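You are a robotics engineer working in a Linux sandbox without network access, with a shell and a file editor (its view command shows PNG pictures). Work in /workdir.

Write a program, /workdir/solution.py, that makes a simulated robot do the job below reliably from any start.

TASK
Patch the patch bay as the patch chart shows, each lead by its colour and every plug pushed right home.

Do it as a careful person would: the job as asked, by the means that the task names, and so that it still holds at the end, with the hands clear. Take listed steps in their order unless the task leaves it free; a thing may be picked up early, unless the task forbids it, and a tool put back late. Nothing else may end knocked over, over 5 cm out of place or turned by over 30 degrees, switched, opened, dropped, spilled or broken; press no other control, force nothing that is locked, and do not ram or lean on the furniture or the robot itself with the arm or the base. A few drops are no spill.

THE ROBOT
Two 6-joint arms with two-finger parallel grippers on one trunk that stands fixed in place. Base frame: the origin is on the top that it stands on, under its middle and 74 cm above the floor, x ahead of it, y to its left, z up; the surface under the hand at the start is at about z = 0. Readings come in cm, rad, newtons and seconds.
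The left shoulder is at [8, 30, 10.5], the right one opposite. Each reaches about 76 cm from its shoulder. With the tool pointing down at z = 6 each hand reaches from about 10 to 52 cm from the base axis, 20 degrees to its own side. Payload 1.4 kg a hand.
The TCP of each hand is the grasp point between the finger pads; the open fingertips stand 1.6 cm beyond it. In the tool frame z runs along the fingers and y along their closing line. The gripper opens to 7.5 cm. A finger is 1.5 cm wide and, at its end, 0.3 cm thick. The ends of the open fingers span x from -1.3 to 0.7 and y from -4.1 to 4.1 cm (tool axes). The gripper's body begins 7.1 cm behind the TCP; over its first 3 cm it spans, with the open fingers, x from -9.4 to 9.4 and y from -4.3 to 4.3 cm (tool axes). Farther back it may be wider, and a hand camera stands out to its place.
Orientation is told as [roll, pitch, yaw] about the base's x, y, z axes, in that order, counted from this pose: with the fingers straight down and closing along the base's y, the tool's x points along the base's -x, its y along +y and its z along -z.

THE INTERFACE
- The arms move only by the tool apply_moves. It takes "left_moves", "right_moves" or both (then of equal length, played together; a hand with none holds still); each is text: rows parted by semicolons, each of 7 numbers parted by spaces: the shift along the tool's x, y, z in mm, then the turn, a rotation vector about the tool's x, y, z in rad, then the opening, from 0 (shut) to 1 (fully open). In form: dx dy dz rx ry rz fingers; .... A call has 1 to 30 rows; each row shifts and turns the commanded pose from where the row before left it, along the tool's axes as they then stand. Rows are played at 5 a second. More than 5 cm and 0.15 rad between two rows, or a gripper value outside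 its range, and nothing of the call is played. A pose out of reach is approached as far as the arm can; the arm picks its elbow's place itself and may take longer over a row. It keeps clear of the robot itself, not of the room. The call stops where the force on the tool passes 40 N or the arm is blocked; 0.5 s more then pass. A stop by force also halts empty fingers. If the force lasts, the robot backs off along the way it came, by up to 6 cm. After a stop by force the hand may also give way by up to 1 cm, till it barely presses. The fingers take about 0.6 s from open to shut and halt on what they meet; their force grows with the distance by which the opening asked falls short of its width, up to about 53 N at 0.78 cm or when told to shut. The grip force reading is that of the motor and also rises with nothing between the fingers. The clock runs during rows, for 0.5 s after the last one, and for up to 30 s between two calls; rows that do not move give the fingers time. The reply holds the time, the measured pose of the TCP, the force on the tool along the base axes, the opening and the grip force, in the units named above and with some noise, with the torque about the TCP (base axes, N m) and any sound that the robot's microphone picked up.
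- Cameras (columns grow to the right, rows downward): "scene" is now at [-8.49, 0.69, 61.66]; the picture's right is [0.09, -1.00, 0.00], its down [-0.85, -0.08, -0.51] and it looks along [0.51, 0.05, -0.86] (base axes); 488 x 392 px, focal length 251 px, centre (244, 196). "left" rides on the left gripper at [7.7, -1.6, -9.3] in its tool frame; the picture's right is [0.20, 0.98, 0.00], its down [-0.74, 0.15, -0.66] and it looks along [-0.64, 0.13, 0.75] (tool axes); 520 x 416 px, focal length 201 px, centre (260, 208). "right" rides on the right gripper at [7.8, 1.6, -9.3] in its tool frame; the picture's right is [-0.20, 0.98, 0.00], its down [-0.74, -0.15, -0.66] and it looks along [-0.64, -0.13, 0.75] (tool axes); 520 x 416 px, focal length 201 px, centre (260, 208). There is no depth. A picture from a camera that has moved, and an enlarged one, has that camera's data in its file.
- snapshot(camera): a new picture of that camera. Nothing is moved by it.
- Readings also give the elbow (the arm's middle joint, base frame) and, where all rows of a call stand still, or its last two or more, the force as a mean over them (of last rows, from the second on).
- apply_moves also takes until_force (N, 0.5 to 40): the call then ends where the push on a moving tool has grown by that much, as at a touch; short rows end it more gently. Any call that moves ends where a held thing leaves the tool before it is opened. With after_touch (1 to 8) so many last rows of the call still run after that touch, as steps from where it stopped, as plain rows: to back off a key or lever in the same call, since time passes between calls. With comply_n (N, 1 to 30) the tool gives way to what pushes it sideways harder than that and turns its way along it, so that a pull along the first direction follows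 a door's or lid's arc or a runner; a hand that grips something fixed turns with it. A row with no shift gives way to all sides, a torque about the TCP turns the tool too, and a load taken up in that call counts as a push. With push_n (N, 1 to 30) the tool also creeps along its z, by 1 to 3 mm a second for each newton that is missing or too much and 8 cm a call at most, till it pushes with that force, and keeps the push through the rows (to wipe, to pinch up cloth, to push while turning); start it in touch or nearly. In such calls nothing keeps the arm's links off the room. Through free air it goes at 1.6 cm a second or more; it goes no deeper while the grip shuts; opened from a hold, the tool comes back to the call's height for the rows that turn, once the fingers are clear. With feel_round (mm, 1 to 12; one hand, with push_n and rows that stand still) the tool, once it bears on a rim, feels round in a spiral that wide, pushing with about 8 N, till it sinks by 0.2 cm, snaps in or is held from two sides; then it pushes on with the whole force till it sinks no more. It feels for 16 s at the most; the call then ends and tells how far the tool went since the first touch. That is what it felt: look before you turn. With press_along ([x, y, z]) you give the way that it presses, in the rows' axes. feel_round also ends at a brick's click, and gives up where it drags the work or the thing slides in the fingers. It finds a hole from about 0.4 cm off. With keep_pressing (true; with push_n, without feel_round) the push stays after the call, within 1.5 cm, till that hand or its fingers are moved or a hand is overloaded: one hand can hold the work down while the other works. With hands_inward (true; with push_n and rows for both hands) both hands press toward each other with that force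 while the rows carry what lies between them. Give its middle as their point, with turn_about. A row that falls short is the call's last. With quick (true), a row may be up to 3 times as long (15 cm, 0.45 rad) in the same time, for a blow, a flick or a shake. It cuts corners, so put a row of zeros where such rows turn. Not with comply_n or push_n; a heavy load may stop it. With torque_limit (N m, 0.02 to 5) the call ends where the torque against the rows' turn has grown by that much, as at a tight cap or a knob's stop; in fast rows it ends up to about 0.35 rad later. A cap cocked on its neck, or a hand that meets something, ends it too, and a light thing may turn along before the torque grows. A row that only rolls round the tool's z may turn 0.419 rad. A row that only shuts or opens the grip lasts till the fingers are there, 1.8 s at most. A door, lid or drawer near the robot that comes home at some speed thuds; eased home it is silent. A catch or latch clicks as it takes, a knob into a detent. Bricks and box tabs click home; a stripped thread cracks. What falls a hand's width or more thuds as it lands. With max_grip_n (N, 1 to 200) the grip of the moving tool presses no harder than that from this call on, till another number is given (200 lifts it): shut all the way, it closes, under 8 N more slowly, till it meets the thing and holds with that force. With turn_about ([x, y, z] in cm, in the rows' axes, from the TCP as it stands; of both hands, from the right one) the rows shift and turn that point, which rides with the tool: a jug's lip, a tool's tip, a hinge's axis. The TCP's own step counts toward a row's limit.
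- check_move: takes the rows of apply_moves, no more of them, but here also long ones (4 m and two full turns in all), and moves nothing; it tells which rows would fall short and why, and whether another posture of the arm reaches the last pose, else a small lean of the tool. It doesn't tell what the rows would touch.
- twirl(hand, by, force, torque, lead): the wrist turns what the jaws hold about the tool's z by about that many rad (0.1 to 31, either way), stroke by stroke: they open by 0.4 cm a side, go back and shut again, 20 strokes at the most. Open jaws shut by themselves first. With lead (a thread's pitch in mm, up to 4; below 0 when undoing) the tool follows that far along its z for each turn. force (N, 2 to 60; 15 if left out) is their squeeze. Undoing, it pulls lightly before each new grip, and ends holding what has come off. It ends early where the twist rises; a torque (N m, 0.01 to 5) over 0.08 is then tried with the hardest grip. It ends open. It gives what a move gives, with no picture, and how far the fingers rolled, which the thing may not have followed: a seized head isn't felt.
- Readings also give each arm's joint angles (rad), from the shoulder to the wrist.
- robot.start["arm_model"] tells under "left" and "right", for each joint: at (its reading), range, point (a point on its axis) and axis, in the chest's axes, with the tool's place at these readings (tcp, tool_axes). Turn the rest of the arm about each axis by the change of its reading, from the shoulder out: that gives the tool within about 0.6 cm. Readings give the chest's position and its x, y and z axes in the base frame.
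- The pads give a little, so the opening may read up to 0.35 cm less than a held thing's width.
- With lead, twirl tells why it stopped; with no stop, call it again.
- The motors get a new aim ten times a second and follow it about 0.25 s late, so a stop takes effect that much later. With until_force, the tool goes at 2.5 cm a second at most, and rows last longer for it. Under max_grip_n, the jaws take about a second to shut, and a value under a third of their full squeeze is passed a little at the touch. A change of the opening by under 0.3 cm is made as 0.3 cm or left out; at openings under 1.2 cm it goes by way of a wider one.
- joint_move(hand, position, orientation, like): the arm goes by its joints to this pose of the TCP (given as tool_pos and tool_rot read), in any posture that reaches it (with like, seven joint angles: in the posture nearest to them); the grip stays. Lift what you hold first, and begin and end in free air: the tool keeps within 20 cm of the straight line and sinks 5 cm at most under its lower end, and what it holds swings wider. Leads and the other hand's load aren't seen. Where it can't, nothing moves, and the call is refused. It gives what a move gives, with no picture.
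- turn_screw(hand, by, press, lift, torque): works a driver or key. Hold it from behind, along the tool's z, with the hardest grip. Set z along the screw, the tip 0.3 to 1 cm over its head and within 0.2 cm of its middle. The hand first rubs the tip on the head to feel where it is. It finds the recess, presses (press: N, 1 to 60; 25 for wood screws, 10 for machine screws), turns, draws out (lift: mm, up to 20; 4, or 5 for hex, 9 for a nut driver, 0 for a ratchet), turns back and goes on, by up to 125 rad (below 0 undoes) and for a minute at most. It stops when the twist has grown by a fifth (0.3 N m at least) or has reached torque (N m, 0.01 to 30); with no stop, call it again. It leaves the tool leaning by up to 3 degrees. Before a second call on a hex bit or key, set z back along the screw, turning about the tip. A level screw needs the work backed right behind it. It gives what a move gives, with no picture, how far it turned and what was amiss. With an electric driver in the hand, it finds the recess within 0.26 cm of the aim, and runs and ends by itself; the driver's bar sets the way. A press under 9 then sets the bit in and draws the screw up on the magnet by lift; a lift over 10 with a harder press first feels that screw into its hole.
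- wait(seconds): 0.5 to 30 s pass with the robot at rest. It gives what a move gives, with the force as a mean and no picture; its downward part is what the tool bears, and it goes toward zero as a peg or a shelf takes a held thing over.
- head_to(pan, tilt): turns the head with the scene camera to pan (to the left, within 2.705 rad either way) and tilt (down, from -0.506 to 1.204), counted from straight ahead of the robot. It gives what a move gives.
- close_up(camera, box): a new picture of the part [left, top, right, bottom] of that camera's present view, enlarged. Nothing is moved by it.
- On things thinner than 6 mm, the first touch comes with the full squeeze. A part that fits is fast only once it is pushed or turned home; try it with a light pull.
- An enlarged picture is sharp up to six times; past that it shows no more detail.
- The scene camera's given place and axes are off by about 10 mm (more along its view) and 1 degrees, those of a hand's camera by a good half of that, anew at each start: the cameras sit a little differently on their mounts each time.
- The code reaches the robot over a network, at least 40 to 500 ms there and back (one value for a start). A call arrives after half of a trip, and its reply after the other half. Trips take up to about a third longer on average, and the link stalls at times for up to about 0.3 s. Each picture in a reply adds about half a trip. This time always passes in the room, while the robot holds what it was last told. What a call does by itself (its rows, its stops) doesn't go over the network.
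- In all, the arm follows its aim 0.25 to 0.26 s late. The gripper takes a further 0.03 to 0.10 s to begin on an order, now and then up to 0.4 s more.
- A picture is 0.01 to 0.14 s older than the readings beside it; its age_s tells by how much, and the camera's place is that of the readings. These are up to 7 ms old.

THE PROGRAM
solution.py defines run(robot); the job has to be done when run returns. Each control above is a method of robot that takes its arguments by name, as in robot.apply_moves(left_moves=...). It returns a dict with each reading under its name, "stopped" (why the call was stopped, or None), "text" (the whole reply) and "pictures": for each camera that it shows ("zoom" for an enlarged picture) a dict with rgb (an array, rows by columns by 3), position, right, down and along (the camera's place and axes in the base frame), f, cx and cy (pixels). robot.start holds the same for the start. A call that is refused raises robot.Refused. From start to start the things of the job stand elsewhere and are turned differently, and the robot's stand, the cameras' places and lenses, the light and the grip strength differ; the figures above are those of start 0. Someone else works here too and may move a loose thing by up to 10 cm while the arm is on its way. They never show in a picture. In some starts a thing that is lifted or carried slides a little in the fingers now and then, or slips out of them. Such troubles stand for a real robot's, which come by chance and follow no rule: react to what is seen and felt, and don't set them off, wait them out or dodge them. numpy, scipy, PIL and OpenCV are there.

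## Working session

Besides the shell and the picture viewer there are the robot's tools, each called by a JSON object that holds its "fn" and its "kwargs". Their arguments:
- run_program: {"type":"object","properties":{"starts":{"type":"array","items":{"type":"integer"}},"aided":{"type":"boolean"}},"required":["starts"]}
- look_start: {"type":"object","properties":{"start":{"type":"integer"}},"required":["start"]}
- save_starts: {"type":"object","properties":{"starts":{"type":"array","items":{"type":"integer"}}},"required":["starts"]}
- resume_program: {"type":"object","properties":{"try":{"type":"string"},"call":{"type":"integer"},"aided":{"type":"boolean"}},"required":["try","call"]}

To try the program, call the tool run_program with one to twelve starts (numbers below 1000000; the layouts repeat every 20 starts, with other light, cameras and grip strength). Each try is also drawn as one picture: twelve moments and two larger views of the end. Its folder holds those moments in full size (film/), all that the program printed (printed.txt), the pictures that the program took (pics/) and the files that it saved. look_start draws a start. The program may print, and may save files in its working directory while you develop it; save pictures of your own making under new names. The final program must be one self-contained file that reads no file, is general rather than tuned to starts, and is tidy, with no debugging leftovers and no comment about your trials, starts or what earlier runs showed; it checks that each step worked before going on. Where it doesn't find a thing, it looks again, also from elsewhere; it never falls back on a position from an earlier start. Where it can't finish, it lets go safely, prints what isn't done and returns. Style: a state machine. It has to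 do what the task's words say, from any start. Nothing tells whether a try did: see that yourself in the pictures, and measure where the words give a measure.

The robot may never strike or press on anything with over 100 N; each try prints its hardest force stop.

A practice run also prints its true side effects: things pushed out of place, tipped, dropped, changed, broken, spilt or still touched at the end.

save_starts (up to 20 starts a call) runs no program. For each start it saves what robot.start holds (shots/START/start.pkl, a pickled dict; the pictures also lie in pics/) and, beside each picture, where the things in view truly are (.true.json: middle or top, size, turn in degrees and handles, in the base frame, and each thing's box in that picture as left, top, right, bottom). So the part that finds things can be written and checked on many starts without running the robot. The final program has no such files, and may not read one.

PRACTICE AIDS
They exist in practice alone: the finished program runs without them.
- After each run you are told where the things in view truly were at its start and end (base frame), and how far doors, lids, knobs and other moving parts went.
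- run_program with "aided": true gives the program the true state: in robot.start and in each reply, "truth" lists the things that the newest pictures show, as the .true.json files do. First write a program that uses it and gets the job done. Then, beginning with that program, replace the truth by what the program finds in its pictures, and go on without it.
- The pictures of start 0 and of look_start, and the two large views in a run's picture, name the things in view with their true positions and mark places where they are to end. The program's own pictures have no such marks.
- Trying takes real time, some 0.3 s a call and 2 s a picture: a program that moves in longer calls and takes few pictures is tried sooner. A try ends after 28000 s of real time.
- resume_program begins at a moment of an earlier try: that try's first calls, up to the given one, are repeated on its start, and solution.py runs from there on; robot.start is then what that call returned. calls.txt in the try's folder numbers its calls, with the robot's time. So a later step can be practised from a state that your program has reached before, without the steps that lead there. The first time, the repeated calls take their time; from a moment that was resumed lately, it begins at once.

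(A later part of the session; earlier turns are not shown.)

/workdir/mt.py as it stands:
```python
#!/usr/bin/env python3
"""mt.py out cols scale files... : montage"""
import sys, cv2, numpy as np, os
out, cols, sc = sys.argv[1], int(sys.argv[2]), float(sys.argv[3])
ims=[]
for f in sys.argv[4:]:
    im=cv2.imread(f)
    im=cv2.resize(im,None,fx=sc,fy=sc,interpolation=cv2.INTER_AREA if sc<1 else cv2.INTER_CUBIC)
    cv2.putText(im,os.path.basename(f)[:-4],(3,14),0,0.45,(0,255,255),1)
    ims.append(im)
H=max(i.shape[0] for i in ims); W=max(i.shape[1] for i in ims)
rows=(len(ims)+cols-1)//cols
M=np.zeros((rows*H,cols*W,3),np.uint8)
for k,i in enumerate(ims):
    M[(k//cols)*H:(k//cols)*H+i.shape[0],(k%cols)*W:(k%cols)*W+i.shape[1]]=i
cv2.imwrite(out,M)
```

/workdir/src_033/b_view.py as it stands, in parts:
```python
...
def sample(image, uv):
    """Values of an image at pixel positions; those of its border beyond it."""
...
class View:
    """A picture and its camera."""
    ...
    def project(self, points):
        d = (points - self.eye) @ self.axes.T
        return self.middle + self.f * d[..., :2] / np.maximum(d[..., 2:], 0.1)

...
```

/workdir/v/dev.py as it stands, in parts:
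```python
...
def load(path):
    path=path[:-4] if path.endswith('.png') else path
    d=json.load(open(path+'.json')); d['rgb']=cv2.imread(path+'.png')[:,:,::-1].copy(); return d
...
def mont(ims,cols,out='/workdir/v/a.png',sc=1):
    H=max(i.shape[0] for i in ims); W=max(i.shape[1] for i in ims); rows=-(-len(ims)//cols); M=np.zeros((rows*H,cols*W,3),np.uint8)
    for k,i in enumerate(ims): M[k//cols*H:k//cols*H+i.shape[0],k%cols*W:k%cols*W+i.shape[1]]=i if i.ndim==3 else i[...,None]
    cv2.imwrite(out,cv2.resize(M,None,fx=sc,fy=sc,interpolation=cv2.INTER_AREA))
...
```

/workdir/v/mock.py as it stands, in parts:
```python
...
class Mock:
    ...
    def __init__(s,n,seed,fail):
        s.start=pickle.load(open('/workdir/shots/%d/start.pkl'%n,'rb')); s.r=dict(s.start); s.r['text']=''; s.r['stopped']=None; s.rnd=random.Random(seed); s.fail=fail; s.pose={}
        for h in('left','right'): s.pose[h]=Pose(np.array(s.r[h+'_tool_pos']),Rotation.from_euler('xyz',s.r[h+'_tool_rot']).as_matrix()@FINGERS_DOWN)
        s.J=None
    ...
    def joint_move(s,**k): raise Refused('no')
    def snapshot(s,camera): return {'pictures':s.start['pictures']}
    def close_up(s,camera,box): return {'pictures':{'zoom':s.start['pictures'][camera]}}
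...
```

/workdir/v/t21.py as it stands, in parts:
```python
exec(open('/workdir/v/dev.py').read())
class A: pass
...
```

View /workdir/v/a.png

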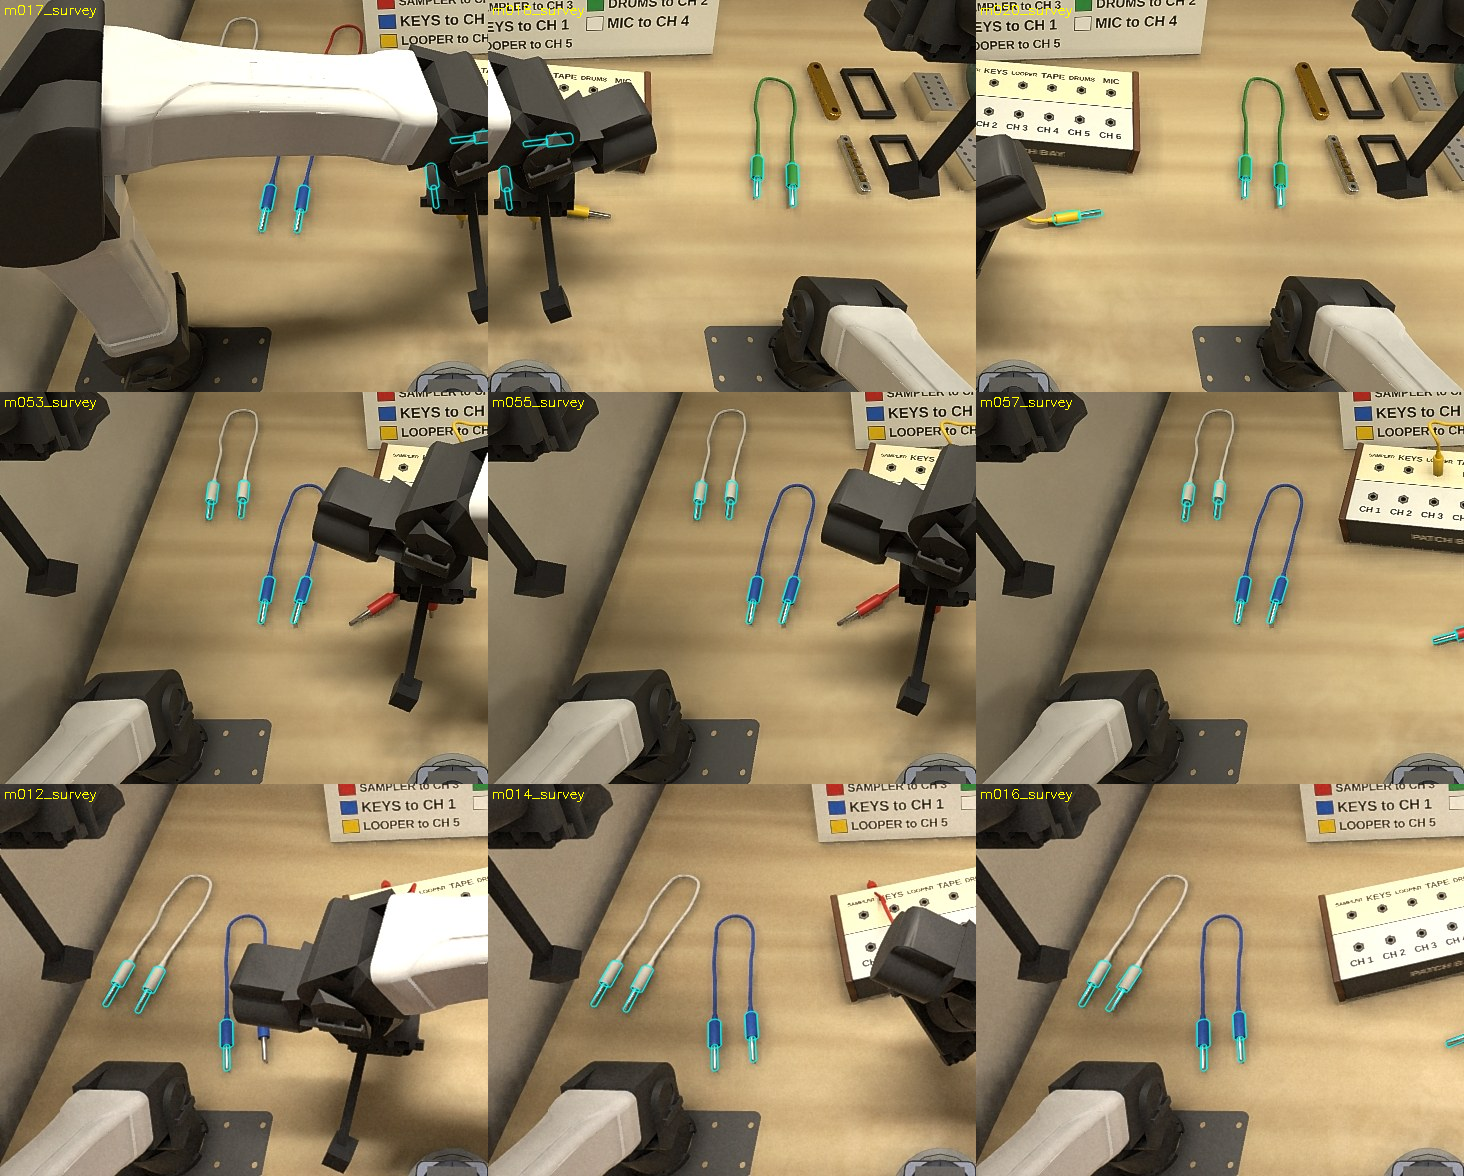

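```bash
cd /workdir && rm -f v/a.png && python3 mt.py v/a.png 4 0.8 runs/034_start41/m021*.jpg runs/034_start41/m022*.jpg runs/034_start41/m061*.jpg runs/034_start49/m015*.jpg runs/034_start54/m020*.jpg runs/034_start54/m024*.jpg runs/034_start44/m028*.jpg runs/034_start44/m029*.jpg runs/034_start49/m03[5-9]*.jpg  runs/034_start49/m04[0-3]*.jpg; grep -A45 "== OFFER yellow (0" runs/034_start49/log.txt | head -60 | cut -c1-200
```

```text
===== OFFER yellow (0 2) 137.10
  mv 139.3 l [28.99 27.96 20.11] lag [-0.15  0.06  0.41] F [ 0 -2 -3] gap 2.48
meeting [22.  0. 12.] -85
  mv 142.0 r [21.92 -0.06 11.74] lag [ 0.06 -0.05 -0.37] F [-1 -1  3] gap 0.49
===== TAKE yellow (0 2) 142.00
  mv 145.7 l [21.56  7.2  15.17] lag [-0.21 -0.12 -0.4 ] F [1 1 2] gap 3.46
sight (0.89 0.91 0.90 0.59) [ 0.69 -0.09 -2.03] [-0.04 -0.33 -0.94]
  pic 35 offer
offer [-2.44  0.68  5.26] [ 0.44 -0.04  0.9 ]
  mv 147.9 l [22.65  4.35 13.78] lag [-0.14 -0.43 -0.09] F [-2  4  0] gap 3.46
sight (0.90 0.90 0.89 0.90) [ 0.08 -0.01  0.07] [-0.05 -0.33 -0.94]
  pic 36 offer
offer [-1.37 -0.11  2.2 ] [ 0.45 -0.01  0.89]
  mv 149.9 l [22.47  2.79 13.46] lag [ 0.52 -0.95  0.42] F [-2  6 -1] gap 3.46
sight (0.86 0.86 0.86 0.76) [ 0.32 -0.31 -0.03] [-0.05 -0.34 -0.94]
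  pic 37 offer
offer [-0.81  0.48  1.08] [0.42 0.   0.91]
  mv 151.7 l [22.69  2.17 13.51] lag [ 0.49 -0.73  0.42] F [-4  5 -2] gap 3.46
sight (0.85 0.87 0.87 0.73) [ 0.12 -0.22  0.09] [-0.05 -0.27 -0.96]
  pic 38 offer
offer [-0.54  0.42  0.77] [0.49 0.03 0.87]
  mv 153.2 l [22.87  2.02 13.62] lag [ 0.62 -0.7   0.47] F [-3  6 -3] gap 3.46
sight (0.87 0.89 0.88 0.89) [ 0.09 -0.12  0.01] [-0.05 -0.24 -0.97]
  pic 39 offer
offer [-0.43  0.35  0.83] [0.51 0.01 0.86]
  mv 154.8 l [23.02  1.9  13.59] lag [ 0.53 -0.69  0.43] F [-4  7 -2] gap 3.46
  mv 156.4 l [22.22  5.96 16.19] lag [-1.    1.56 -0.94] F [ 2 -3  3] gap 3.46
  mv 158.0 l [19.97  6.83 15.09] lag [ 0.13  0.21 -0.03] F [2 0 1] gap 3.46
sight (0.92 0.92 0.62 0.59) [ 1.06 -0.34 -2.04] [-0.07 -0.18 -0.98]
  pic 40 offer
offer [-3.07  1.57  5.76] [ 0.59 -0.    0.81]
  mv 160.5 l [22.12  3.96 12.84] lag [ 0.57 -0.51  0.65] F [-2  2 -1] gap 3.46
sight (0.85 0.87 0.85 0.87) [ 0.21 -0.29  0.15] [-0.08 -0.17 -0.98]
  pic 41 offer
offer [-2.49  0.27  1.96] [ 0.59 -0.    0.81]
  mv 162.4 l [22.75  1.86 13.14] lag [ 0.91 -0.78  0.65] F [-3  6 -2] gap 3.46
sight (0.96 0.96 0.96 0.94) [0.06 0.13 0.16] [-0.06 -0.19 -0.98]
  pic 42 offer
offer [-0.79  0.49  0.42] [0.54 0.03 0.84]
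  mv 164.1 l [23.07  2.07 13.69] lag [ 0.78 -0.45  0.74] F [-3  3 -3] gap 3.46
sight (0.96 0.96 0.96 0.96) [0.25 0.14 0.07] [-0.05 -0.2  -0.98]
  pic 43 offer
offer [-0.48  0.46  0.83] [0.55 0.02 0.84]
  mv 165.6 l [23.5   1.72 13.81] lag [ 0.57 -0.29  0.26] F [-4  3 -2] gap 3.46
sight (0.96 0.96 0.96 0.96) [0.01 0.01 0.03] [-0.05 -0.2  -0.98]
  pic 44 offer
--
===== OFFER yellow (0 2) 198.20
meeting [22.  0. 12.] -85
  mv 199.3 r [21.97  0.12 12.27] lag [-0.    0.2   0.67] F [ 3  0 -2] gap 0.49
===== TAKE yellow (0 2) 199.30
  mv 204.4 l [21.22  7.23 15.66] lag [ 0.13 -0.05 -0.23] F [0 0 1] gap 3.53
sight (0.89 0.55 0.89 0.59) [ 0.81 -0.59 -1.88] [-0.02 -0.2  -0.98]
  pic 50 offer
offer [-3.01  1.18  5.34] [ 0.54 -0.01  0.84]
  mv 206.5 l [22.34  3.82 14.18] lag [ 0.47 -0.16  0.19] F [-1  3 -1] gap 3.53
sight (0.87 0.88 0.88 0.92) [ 0.45 -0.93  0.01] [-0.03 -0.18 -0.98]
  pic 51 offer
offer [-2.19  0.65  2.54] [ 0.57 -0.01  0.82]
  mv 208.7 l [22.51  2.19 13.68] lag [ 0.93 -1.67  0.86] F [-2  9 -2] gap 3.53
```

View /workdir/v/a.png

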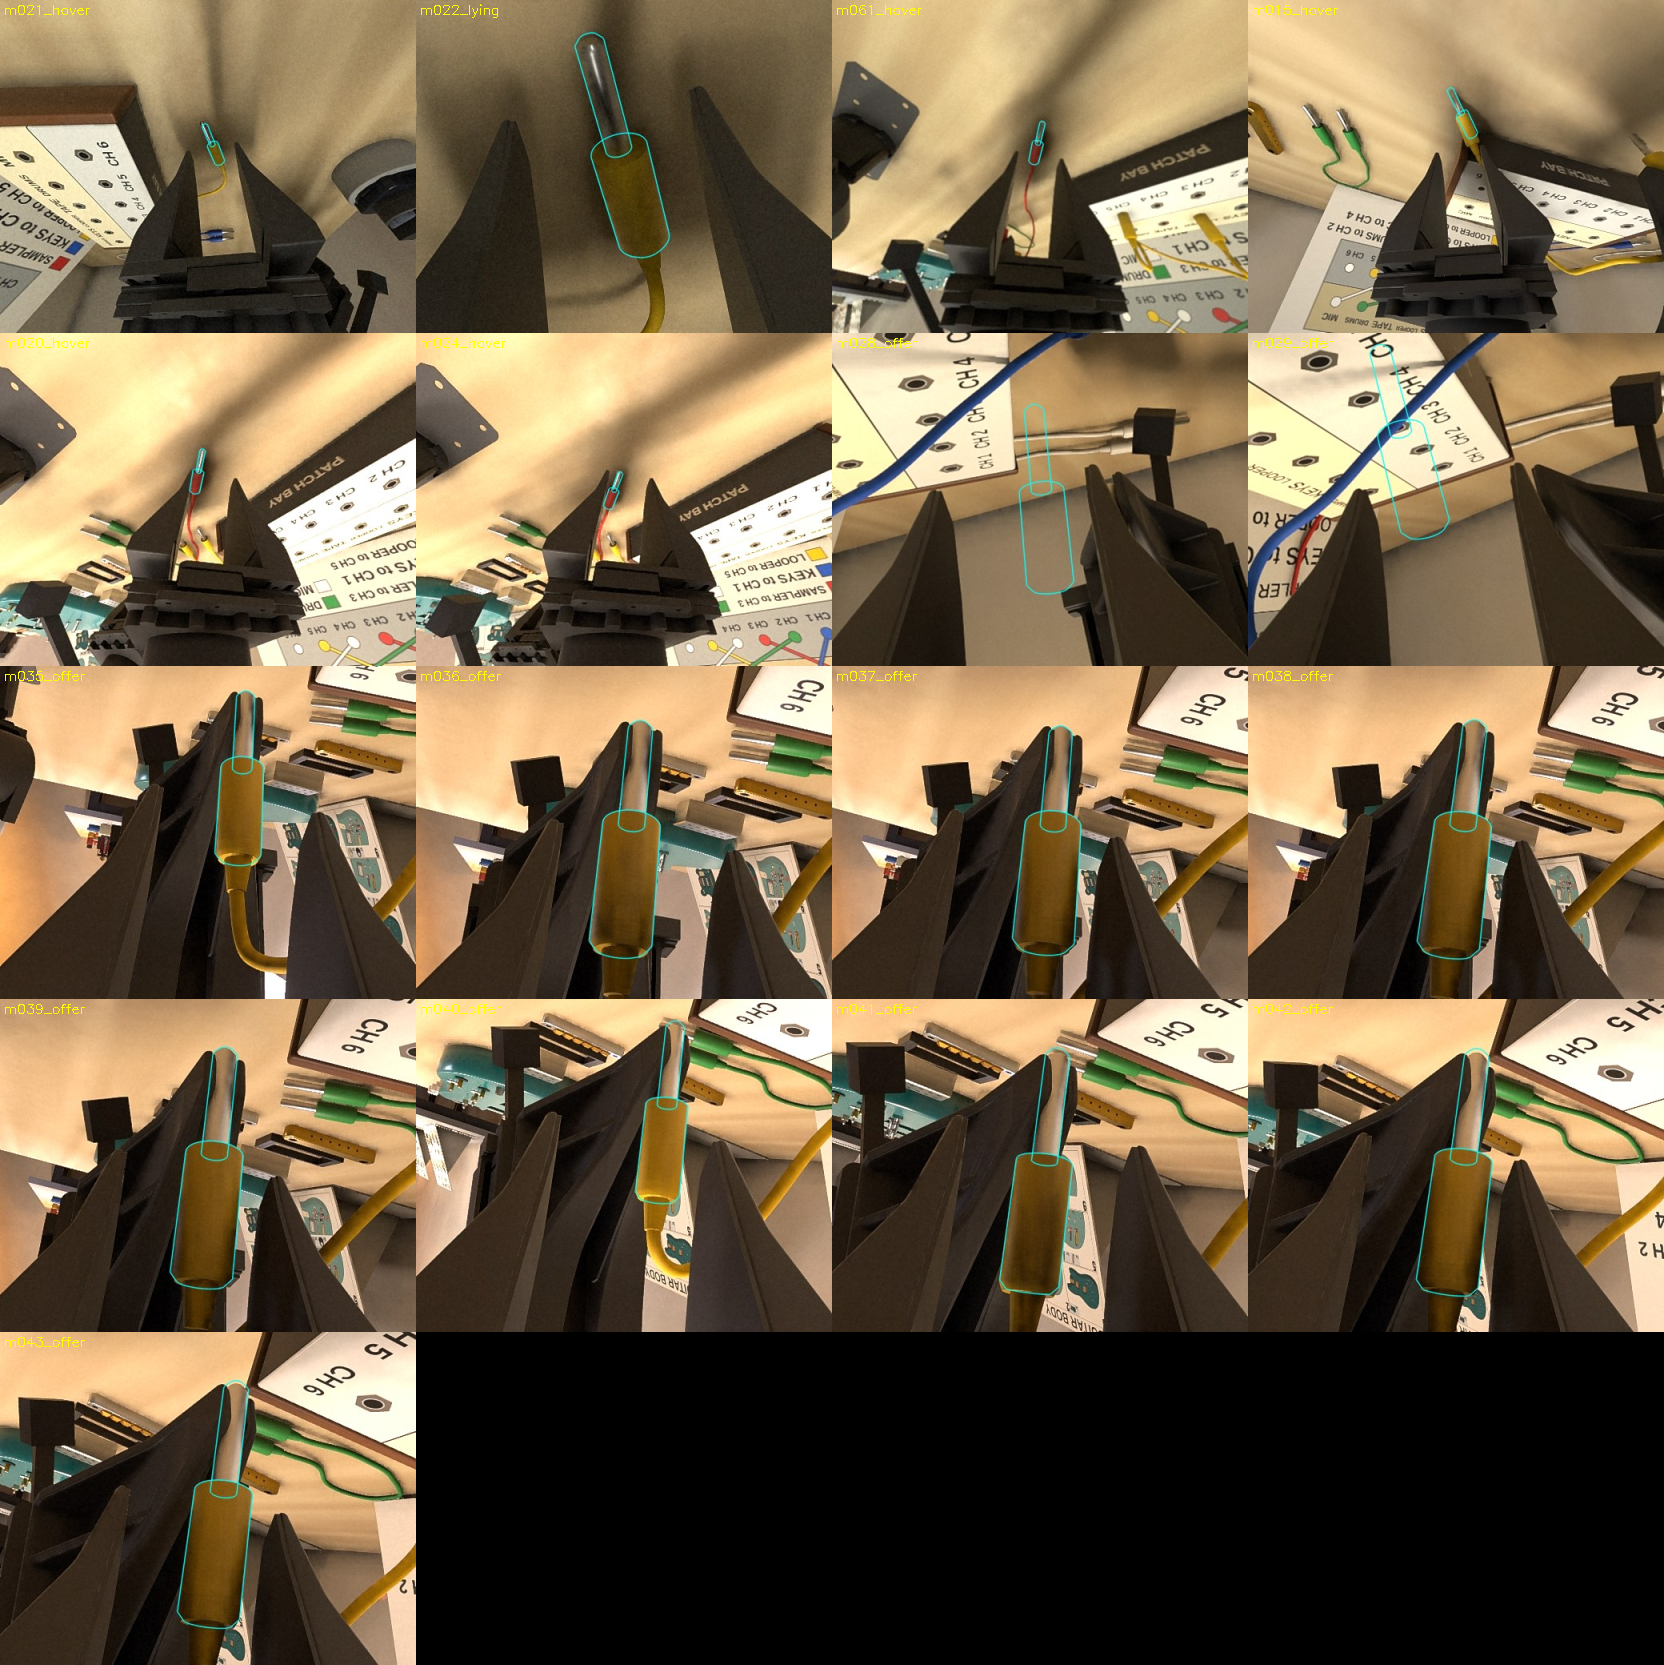

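```bash
cd /workdir && rm -f v/a.png && python3 mt.py v/a.png 4 0.8 runs/034_start44/m00[45]*.jpg runs/034_start44/m010*.jpg runs/034_start44/m015*.jpg runs/034_start44/m020*.jpg runs/034_start44/m02[4-7]*.jpg runs/034_start44/m03[0-2]*.jpg; grep -vE "^  pic|^sight|scene bay|^lying" runs/034_start44/log.txt | sed -n '14,150p' | cut -c1-170 | grep -vE "\[2[56]\.[0-9]* +-?(29|30)\.[0-9]* +3[12]\."
```

```text
===== APPROACH yellow None 14.60
grasp False -2.60 right [ 17.65 -20.57   1.56] [ 0.15 -0.25 -0.96] 2.80 bias [0. 0. 0.]
  mv 34.2 r [ 19.82 -17.16   8.32] lag [-0.22  0.02 -0.5 ] F [ 1 -2  2] gap 3.52
hover (((-0.60 0.50 -0.00) -150 0.91) ((1.40 -3.10 -0.00) -150 0.87))
===== PICK yellow None 34.20
grasp False -2.60 right [ 17.65 -20.57   1.56] [ 0.15 -0.25 -0.96] 2.80 bias [-0.62  0.52 -0.  ]
  mv 36.9 r [ 16.89 -19.34   4.09] lag [-0.44  0.03 -0.22] F [4 3 0] gap 3.52
grasp False -2.00 right [ 17.62 -20.59   1.61] [ 0.18 -0.23 -0.96] 2.80 bias [-0.73  0.37  0.  ]
  mv 40.6 r [ 16.92 -20.11   2.07] lag [-0.07 -0.48 -1.1 ] F [-5  2 13] gap 2.82
  mv 42.0 r [ 16.94 -19.94   1.83] lag [-0.09 -0.65 -0.86] F [-3  1 10] gap 1.25
  mv 43.3 r [ 17.41 -19.09   4.37] lag [-0.54 -0.47  0.51] F [ 4  0 -4] gap 1.25
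===== FREE yellow None 43.30
  mv 47.0 r [  7.89 -14.02  16.3 ] lag [-1.35  0.35  1.08] F [  6  -2 -11] gap 1.25
free [ 24.97 -16.65   0.  ] [ 17.41 -19.09   4.37] [  6.66 -13.99  16.86] 1.36
  mv 48.2 r [  8.21 -14.25  15.99] lag [-0.32  0.23  0.31] F [ 3 -2 -6] gap 1.25
===== SHIFT yellow None 48.20
  mv 50.5 r [ 15.06 -10.58   4.35] lag [ 0.49  0.4  -0.46] F [-1  0  2] gap 1.25
  mv 52.0 r [ 15.52 -10.29   2.31] lag [ 0.13 -0.03 -0.94] F [-1  2  8] gap 1.25
  mv 53.2 r [ 15.58 -10.16   2.06] lag [-0.16 -0.49 -0.38] F [-2  0  6] gap 2.75
  mv 54.6 r [15.76 -9.98  5.88] lag [-0.08 -0.04  0.68] F [ 0 -2 -2] gap 2.75
===== SURVEY yellow None 54.60
  mv 59.0 r [ 25.82 -30.07  32.15] lag [ 0.05  0.08 -0.13] F [0 4 3] gap 2.75
loose ((r (42.80 21.40 0.70) 165 0.92) (r (41.00 15.90 0.70) 180 0.86) (b (21.80 15.60 0.70) -173 0.88) (b (21.40 18.60 0.70) -173 0.84) (y (22.20 -28.80 0.70) -128 0.82)
catches {'yellow': array([ 24.97, -16.65,   0.  ])}
===== APPROACH yellow None 59.00
grasp False -3.10 right [ 21.97 -29.08   1.6 ] [ 0.  0. -1.] 2.80 bias [0. 0. 0.]
  mv 74.4 r [ 24.18 -26.24   8.34] lag [-0.22  0.08 -0.21] F [ 0 -1  2] gap 3.46
hover (((0.40 0.50 -0.00) -120 0.90))
===== PICK yellow None 74.40
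grasp False -3.10 right [ 22.01 -29.1    1.6 ] [ 0.  0. -1.] 2.80 bias [ 0.43  0.52 -0.  ]
  mv 76.8 r [ 22.6  -28.78   4.12] lag [-0.15  0.03 -0.06] F [3 2 1] gap 3.46
grasp False -3.10 right [ 21.94 -29.16   1.72] [ 0.05  0.08 -1.  ] 2.80 bias [0.36 0.23 0.  ]
  mv 80.4 r [ 22.28 -29.03   1.68] lag [-0.27  0.11 -0.67] F [-2  0  8] gap 2.78
  mv 81.8 r [ 22.2  -28.96   1.67] lag [-0.19  0.04 -0.66] F [-3  0  6] gap 1.25
  mv 83.1 r [ 22.24 -29.04   4.38] lag [0.14 0.01 0.41] F [-1  2 -3] gap 1.25
===== FREE yellow None 83.10
  mv 84.5 r [ 20.84 -29.52   4.46] lag [-0.63 -0.26 -0.17] F [0 2 0] gap 1.25
free [ 24.97 -16.65   0.  ] [ 22.24 -29.04   4.38] [ 20.61 -29.77   4.38] 0.35
  mv 85.5 r [ 20.95 -29.41   4.52] lag [-0.11 -0.11 -0.06] F [2 2 0] gap 1.25
===== SHIFT yellow None 85.50
  mv 87.6 r [ 27.93 -28.     4.24] lag [ 0.31 -0.16  0.05] F [-4 -2 -2] gap 1.25
  mv 89.2 r [ 27.74 -28.38   1.75] lag [-0.18 -0.08 -0.35] F [1 0 1] gap 1.25
  mv 90.5 r [ 27.86 -28.45   1.68] lag [-0.3  -0.01 -0.28] F [1 0 1] gap 2.75
  mv 91.8 r [ 28.02 -28.45   5.86] lag [0.01 0.04 0.31] F [ 0 -1 -3] gap 2.75
===== SURVEY yellow None 91.80
  mv 96.5 r [ 25.62 -29.88  32.23] lag [ 0.25 -0.11 -0.21] F [ 1 -1  2] gap 2.75
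loose ((r (42.80 21.40 0.70) 165 0.91) (r (41.00 15.90 0.70) 180 0.86) (b (21.80 15.60 0.70) -173 0.88) (b (21.40 18.60 0.70) -173 0.85) (y (27.50 -29.70 0.70) -98 0.84) 
catches {}
===== APPROACH yellow None 96.50
grasp True -2.40 right [11.36 -4.43  1.55] [-0.21 -0.27 -0.94] 2.20 bias [0. 0. 0.]
  mv 113.4 r [15.89 -4.5   8.28] lag [-0.46  0.04 -0.21] F [-2 -5 -2] gap 3.46
hover (((-1.10 0.40 0.00) 150 0.86))
===== PICK yellow None 113.40
grasp True -2.20 right [11.03 -4.86  1.55] [-0.17 -0.3  -0.94] 2.20 bias [-1.05  0.43  0.  ]
  mv 115.8 r [10.68 -3.6   3.97] lag [-0.58 -0.2  -0.57] F [ 0 -1  2] gap 3.46
grasp True -2.30 right [11.04 -4.9   1.76] [-0.2  -0.28 -0.94] 2.20 bias [-1.1   0.18  0.  ]
  mv 119.6 r [ 9.92 -4.67  2.51] lag [-0.09 -0.32 -1.55] F [ 0 -1  9] gap 2.14
  mv 120.9 r [ 9.95 -4.54  2.22] lag [-0.12 -0.45 -1.26] F [0 1 7] gap 0.51
  mv 122.3 r [10.15 -4.24  5.16] lag [ 0.06 -0.02  0.25] F [ 1 -1 -2] gap 0.51
===== OFFER yellow None 122.30
meeting [20. -6. 12.] -85
  mv 128.4 r [19.48 -7.25  9.03] lag [0.44 1.15 3.04] F [ 4  1 -6] gap 0.51
===== SHIFT yellow None 128.40
  mv 132.4 r [14.71 -8.56  5.68] lag [-0.59 -1.08 -1.36] F [ 0 -5 -1] gap 0.48
  mv 134.4 r [14.39 -9.32  2.24] lag [-0.46 -0.59 -0.86] F [0 1 5] gap 0.51
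  mv 135.7 r [14.33 -9.42  2.06] lag [-0.19 -0.27 -0.43] F [0 0 2] gap 2.82
  mv 137.1 r [14.51 -9.19  6.27] lag [-0.12 -0.08  0.29] F [ 0  0 -2] gap 2.82
===== SURVEY yellow None 137.10
  mv 142.0 r [ 25.68 -29.93  32.06] lag [ 0.19 -0.06 -0.04] F [1 3 5] gap 2.82
loose ((r (42.80 21.40 0.70) 165 0.91) (r (40.80 15.80 0.70) 180 0.86) (b (21.80 15.60 0.70) -173 0.87) (b (21.40 18.60 0.70) -173 0.85) (y (27.80 -29.80 0.70) -98 0.88) 
catches {'yellow': array([ 22.51, -12.19,   0.  ])}
===== APPROACH yellow None 142.00
grasp False -3.20 right [ 27.8  -30.09   1.6 ] [ 0.  0. -1.] 2.80 bias [0. 0. 0.]
  mv 158.6 r [ 28.39 -26.37   8.57] lag [-0.27 -0.06 -0.51] F [0 0 2] gap 3.49
hover (((0.30 0.70 -0.00) -98 0.89))
===== PICK yellow None 158.60
grasp False -3.20 right [ 27.8  -30.09   1.6 ] [ 0.  0. -1.] 2.80 bias [ 0.28  0.73 -0.  ]
  mv 161.1 r [ 28.23 -29.08   4.05] lag [-0.3  -0.55 -0.4 ] F [0 2 2] gap 3.49
grasp False -3.20 right [ 27.8  -30.16   1.71] [ 0.01  0.09 -1.  ] 2.80 bias [0.22 0.17 0.  ]
  mv 165.1 r [ 27.9  -30.01   1.66] lag [-0.19  0.07 -0.73] F [-1  0  7] gap 2.78
  mv 166.4 r [ 28.32 -30.04   1.61] lag [-0.61  0.1  -0.68] F [0 0 6] gap 1.28
  mv 167.8 r [ 28.1  -29.99   4.13] lag [ 0.44 -0.14  0.68] F [ 0  3 -4] gap 1.28
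===== FREE yellow None 167.80
  mv 169.1 r [ 28.06 -29.94   4.09] lag [ 0.04 -0.05  0.04] F [-1  2  1] gap 1.28
free [ 22.51 -12.19   0.  ] [ 28.1  -29.99   4.13] [ 28.1  -29.99   4.13] 0.08
  mv 170.0 r [ 28.05 -29.88   4.05] lag [ 0.01 -0.06  0.04] F [-1  1  0] gap 1.28
===== SHIFT yellow None 170.00
  mv 171.9 r [ 27.45 -29.85   3.97] lag [ 0.52 -0.45  0.39] F [-4  0 -2] gap 1.28
  mv 173.5 r [ 27.55 -30.27   1.66] lag [ 0.09 -0.16 -0.25] F [1 1 1] gap 1.28
  mv 174.8 r [ 27.79 -30.92   1.79] lag [-0.34  0.59 -0.4 ] F [0 1 1] gap 2.78
  mv 176.2 r [ 28.07 -31.42   6.16] lag [-0.11  0.53  0.12] F [-1  1 -3] gap 2.78
===== SURVEY yellow None 176.20
  mv 181.5 r [ 25.79 -29.84  32.09] lag [ 0.08 -0.15 -0.07] F [0 0 0] gap 2.78
loose ((r (42.80 21.40 0.70) 165 0.92) (r (40.80 15.80 0.70) 180 0.86) (b (21.80 15.60 0.70) -173 0.88) (b (21.40 18.60 0.70) -173 0.85) (y (27.40 -29.80 0.70) -98 0.83) 
catches {}
===== APPROACH blue None 181.50
grasp True -3.00 left [17.66 15.05  1.6 ] [ 0.  0. -1.] 2.20 bias [0. 0. 0.]
  mv 196.0 l [21.14 15.52  8.42] lag [-0.25 -0.15 -0.28] F [0 0 2] gap 3.52
hover (((0.60 1.30 -0.00) 180 0.70) ((0.30 4.30 -0.00) -173 0.59))
===== PICK blue None 196.00
grasp True -2.20 left [17.62 15.59  1.6 ] [ 0.  0. -1.] 2.20 bias [ 0.63  1.27 -0.  ]
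  mv 198.2 l [18.24 16.71  4.12] lag [-0.14  0.1  -0.03] F [ 5 -3  2] gap 3.52
grasp True -2.80 left [17.67 15.27  1.79] [-0.03 -0.   -1.  ] 2.20 bias [1.32 1.   0.  ]
  mv 201.7 l [18.95 16.24  1.75] lag [-0.19  0.2  -0.69] F [-1 -1  8] gap 2.24
  mv 203.1 l [18.8  16.77  1.71] lag [-0.04 -0.33 -0.65] F [1 0 6] gap 0.51
  mv 204.5 l [18.85 16.74  4.57] lag [ 0.15 -0.07  0.28] F [ 0  1 -3] gap 0.51
===== OFFER blue None 204.50
meeting [24. -6. 12.] 85
  mv 209.6 l [23.9  -5.98 11.46] lag [-0.25 -0.   -0.16] F [1 1 2] gap 0.51
===== TAKE blue None 209.60
  mv 215.0 r [ 23.57 -13.33  15.52] lag [-0.27  0.17 -0.15] F [ 3 -2  3] gap 3.46
  mv 216.9 r [ 23.59 -13.26  15.25] lag [-0.02  0.01  0.08] F [-2  0  0] gap 3.46
  mv 219.0 r [ 21.92 -13.01  15.51] lag [ 0.09 -0.03 -0.23] F [3 0 3] gap 3.46
  mv 221.0 r [ 22.05 -12.96  15.14] lag [0.21 0.02 0.24] F [-2  0 -4] gap 3.46
  mv 223.8 r [ 24.82 -13.18  14.98] lag [0.11 0.01 0.24] F [-3  1 -2] gap 3.46
  mv 225.9 r [ 24.74 -13.29  15.43] lag [ 0.08 -0.05  0.22] F [ 0  1 -2] gap 3.46
SETBACK TAKE the right hand doesn't get round the blue plug
===== RECOVER blue None 225.90
  mv 226.8 r [ 24.71 -13.29  15.44] lag [ 0.03  0.   -0.01] F [1 2 0] gap 3.46
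  mv 228.2 r [ 24.66 -13.3   15.43] lag [0.08 0.01 0.  ] F [-1  1 -1] gap 2.46
  mv 229.7 r [ 25.09 -17.18  18.38] lag [0.29 0.02 0.23] F [-2  1 -2] gap 2.46
  mv 235.9 r [ 25.61 -30.06  32.3 ] lag [ 0.26  0.07 -0.28] F [0 5 5] gap 2.46
  mv 236.9 l [23.76 -5.97 11.27] lag [0.03 0.02 0.02] F [0 0 1] gap 0.51
===== OFFER blue None 236.90
meeting [24. -3. 12.] 85
  mv 238.6 l [23.92 -3.11 12.2 ] lag [-0.12  0.42 -0.26] F [ 1 -3  0] gap 0.51
===== TAKE blue None 238.60
  mv 244.0 r [ 23.54 -10.36  16.  ] lag [-0.19  0.21 -0.33] F [ 1 -1  1] gap 3.46
  mv 245.8 r [ 23.47 -10.39  16.28] lag [-0.17  0.09  0.44] F [-1 -2 -4] gap 3.46
  mv 247.8 r [ 22.06 -10.14  16.35] lag [-0.04  0.08 -0.14] F [2 1 3] gap 3.46
  mv 249.6 r [ 22.12 -10.    16.1 ] lag [0.13 0.29 0.19] F [-1 -1  1] gap 3.46
  mv 252.2 r [ 24.8  -10.16  15.95] lag [ 0.15 -0.01  0.18] F [-3  1 -1] gap 3.46
  mv 254.3 r [ 24.84 -10.34  16.22] lag [0.08 0.16 0.07] F [-4  0 -3] gap 3.46
SETBACK TAKE the right hand doesn't get round the blue plug
===== RECOVER blue None 254.30
  mv 255.2 r [ 24.88 -10.4   16.22] lag [-0.04  0.06  0.  ] F [-4  1 -4] gap 3.46
  mv 256.6 r [ 24.85 -10.37  16.23] lag [-0.01  0.03 -0.01] F [-2  0 -3] gap 2.46
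```

View /workdir/v/a.png

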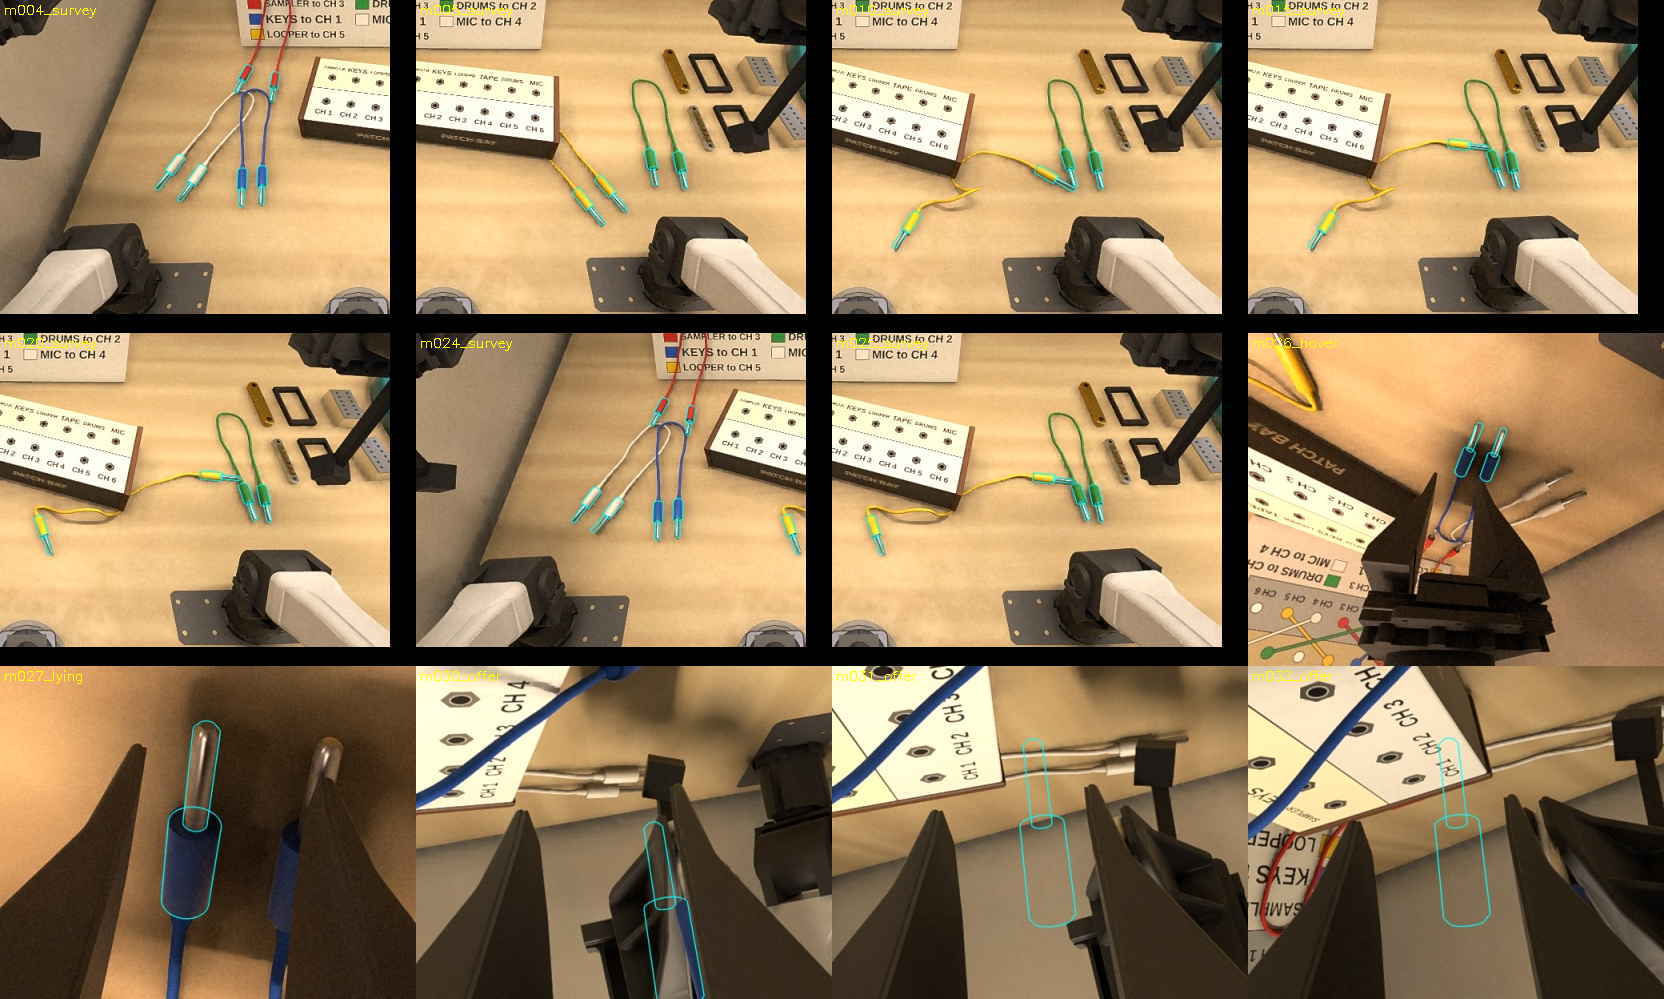

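```bash
cd /workdir && rm -f v/a.png && cat > v/t22.py <<'EOF'
exec(open('/workdir/v/dev.py').read())
ims=[]
for n in range(20):
    s=pickle.load(open('shots/%d/start.pkl'%n,'rb')); v=View(s['pictures']['scene'])
    g=np.mgrid[58:8:-0.2,52:-44:-0.2]; P=np.stack([g[0],g[1],0*g[0]+0.3],-1)
    im=np.clip(sample(v.rgb,v.project(P))[:,:,::-1]*170/np.median(v.rgb[200:260,200:300,0]),0,255).astype(np.uint8).copy()
    cv2.putText(im,str(n),(5,20),0,0.7,(0,255,255),2); ims.append(im)
mont(ims,4)
EOF
python3 v/t22.py; grep -h -B3 "SETBACK.*out of reach" runs/034_start*/log.txt | cut -c1-420
```

```text
===== APPROACH red (1 4) 293.60
grasp True -2.80 left [18.36 -0.96  1.6 ] [ 0.  0. -1.] 2.20 bias [0. 0. 0.]
  mv 306.1 l [18.31  2.56  9.09] lag [-0.67 -1.73 -0.63] F [-2  5 -2] gap 3.49 left hand out of reach, approached as far as the arm can: row 20 (row 20: the arm would meet the other arm; short by 1.8 cm and 0.07 rad) stops so far: 1, the hardest at 40 N
SETBACK APPROACH a move was cut short: out of reach
--
===== APPROACH red None 102.50
grasp True -2.50 left [16.9  -2.13  1.6 ] [ 0.04 -0.1  -0.99] 2.20 bias [0. 0. 0.]
  mv 116.6 l [17.61  0.46  9.28] lag [-1.08 -2.41 -0.91] F [-1  5 -1] gap 3.50 left hand out of reach, approached as far as the arm can: row 19 (row 19: the arm would meet the other arm; short by 2.5 cm and 0.087 rad)
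SETBACK APPROACH a move was cut short: out of reach
--
  pic 21 lying
grasp True -2.50 left [17.51 -9.75  1.55] [ 0.15  0.1  -0.98] 2.20 bias [ 0.37 -1.23  0.  ]
  mv 144.4 l [ 17.9  -11.16   2.57] lag [-0.07  0.36 -2.06] F [ 2 -2  2] gap 2.21 left hand out of reach, approached as far as the arm can: row 5 (row 5: the arm would meet the other arm; short by 0.4 cm and 0.0 rad)
SETBACK PICK a move was cut short: out of reach
```

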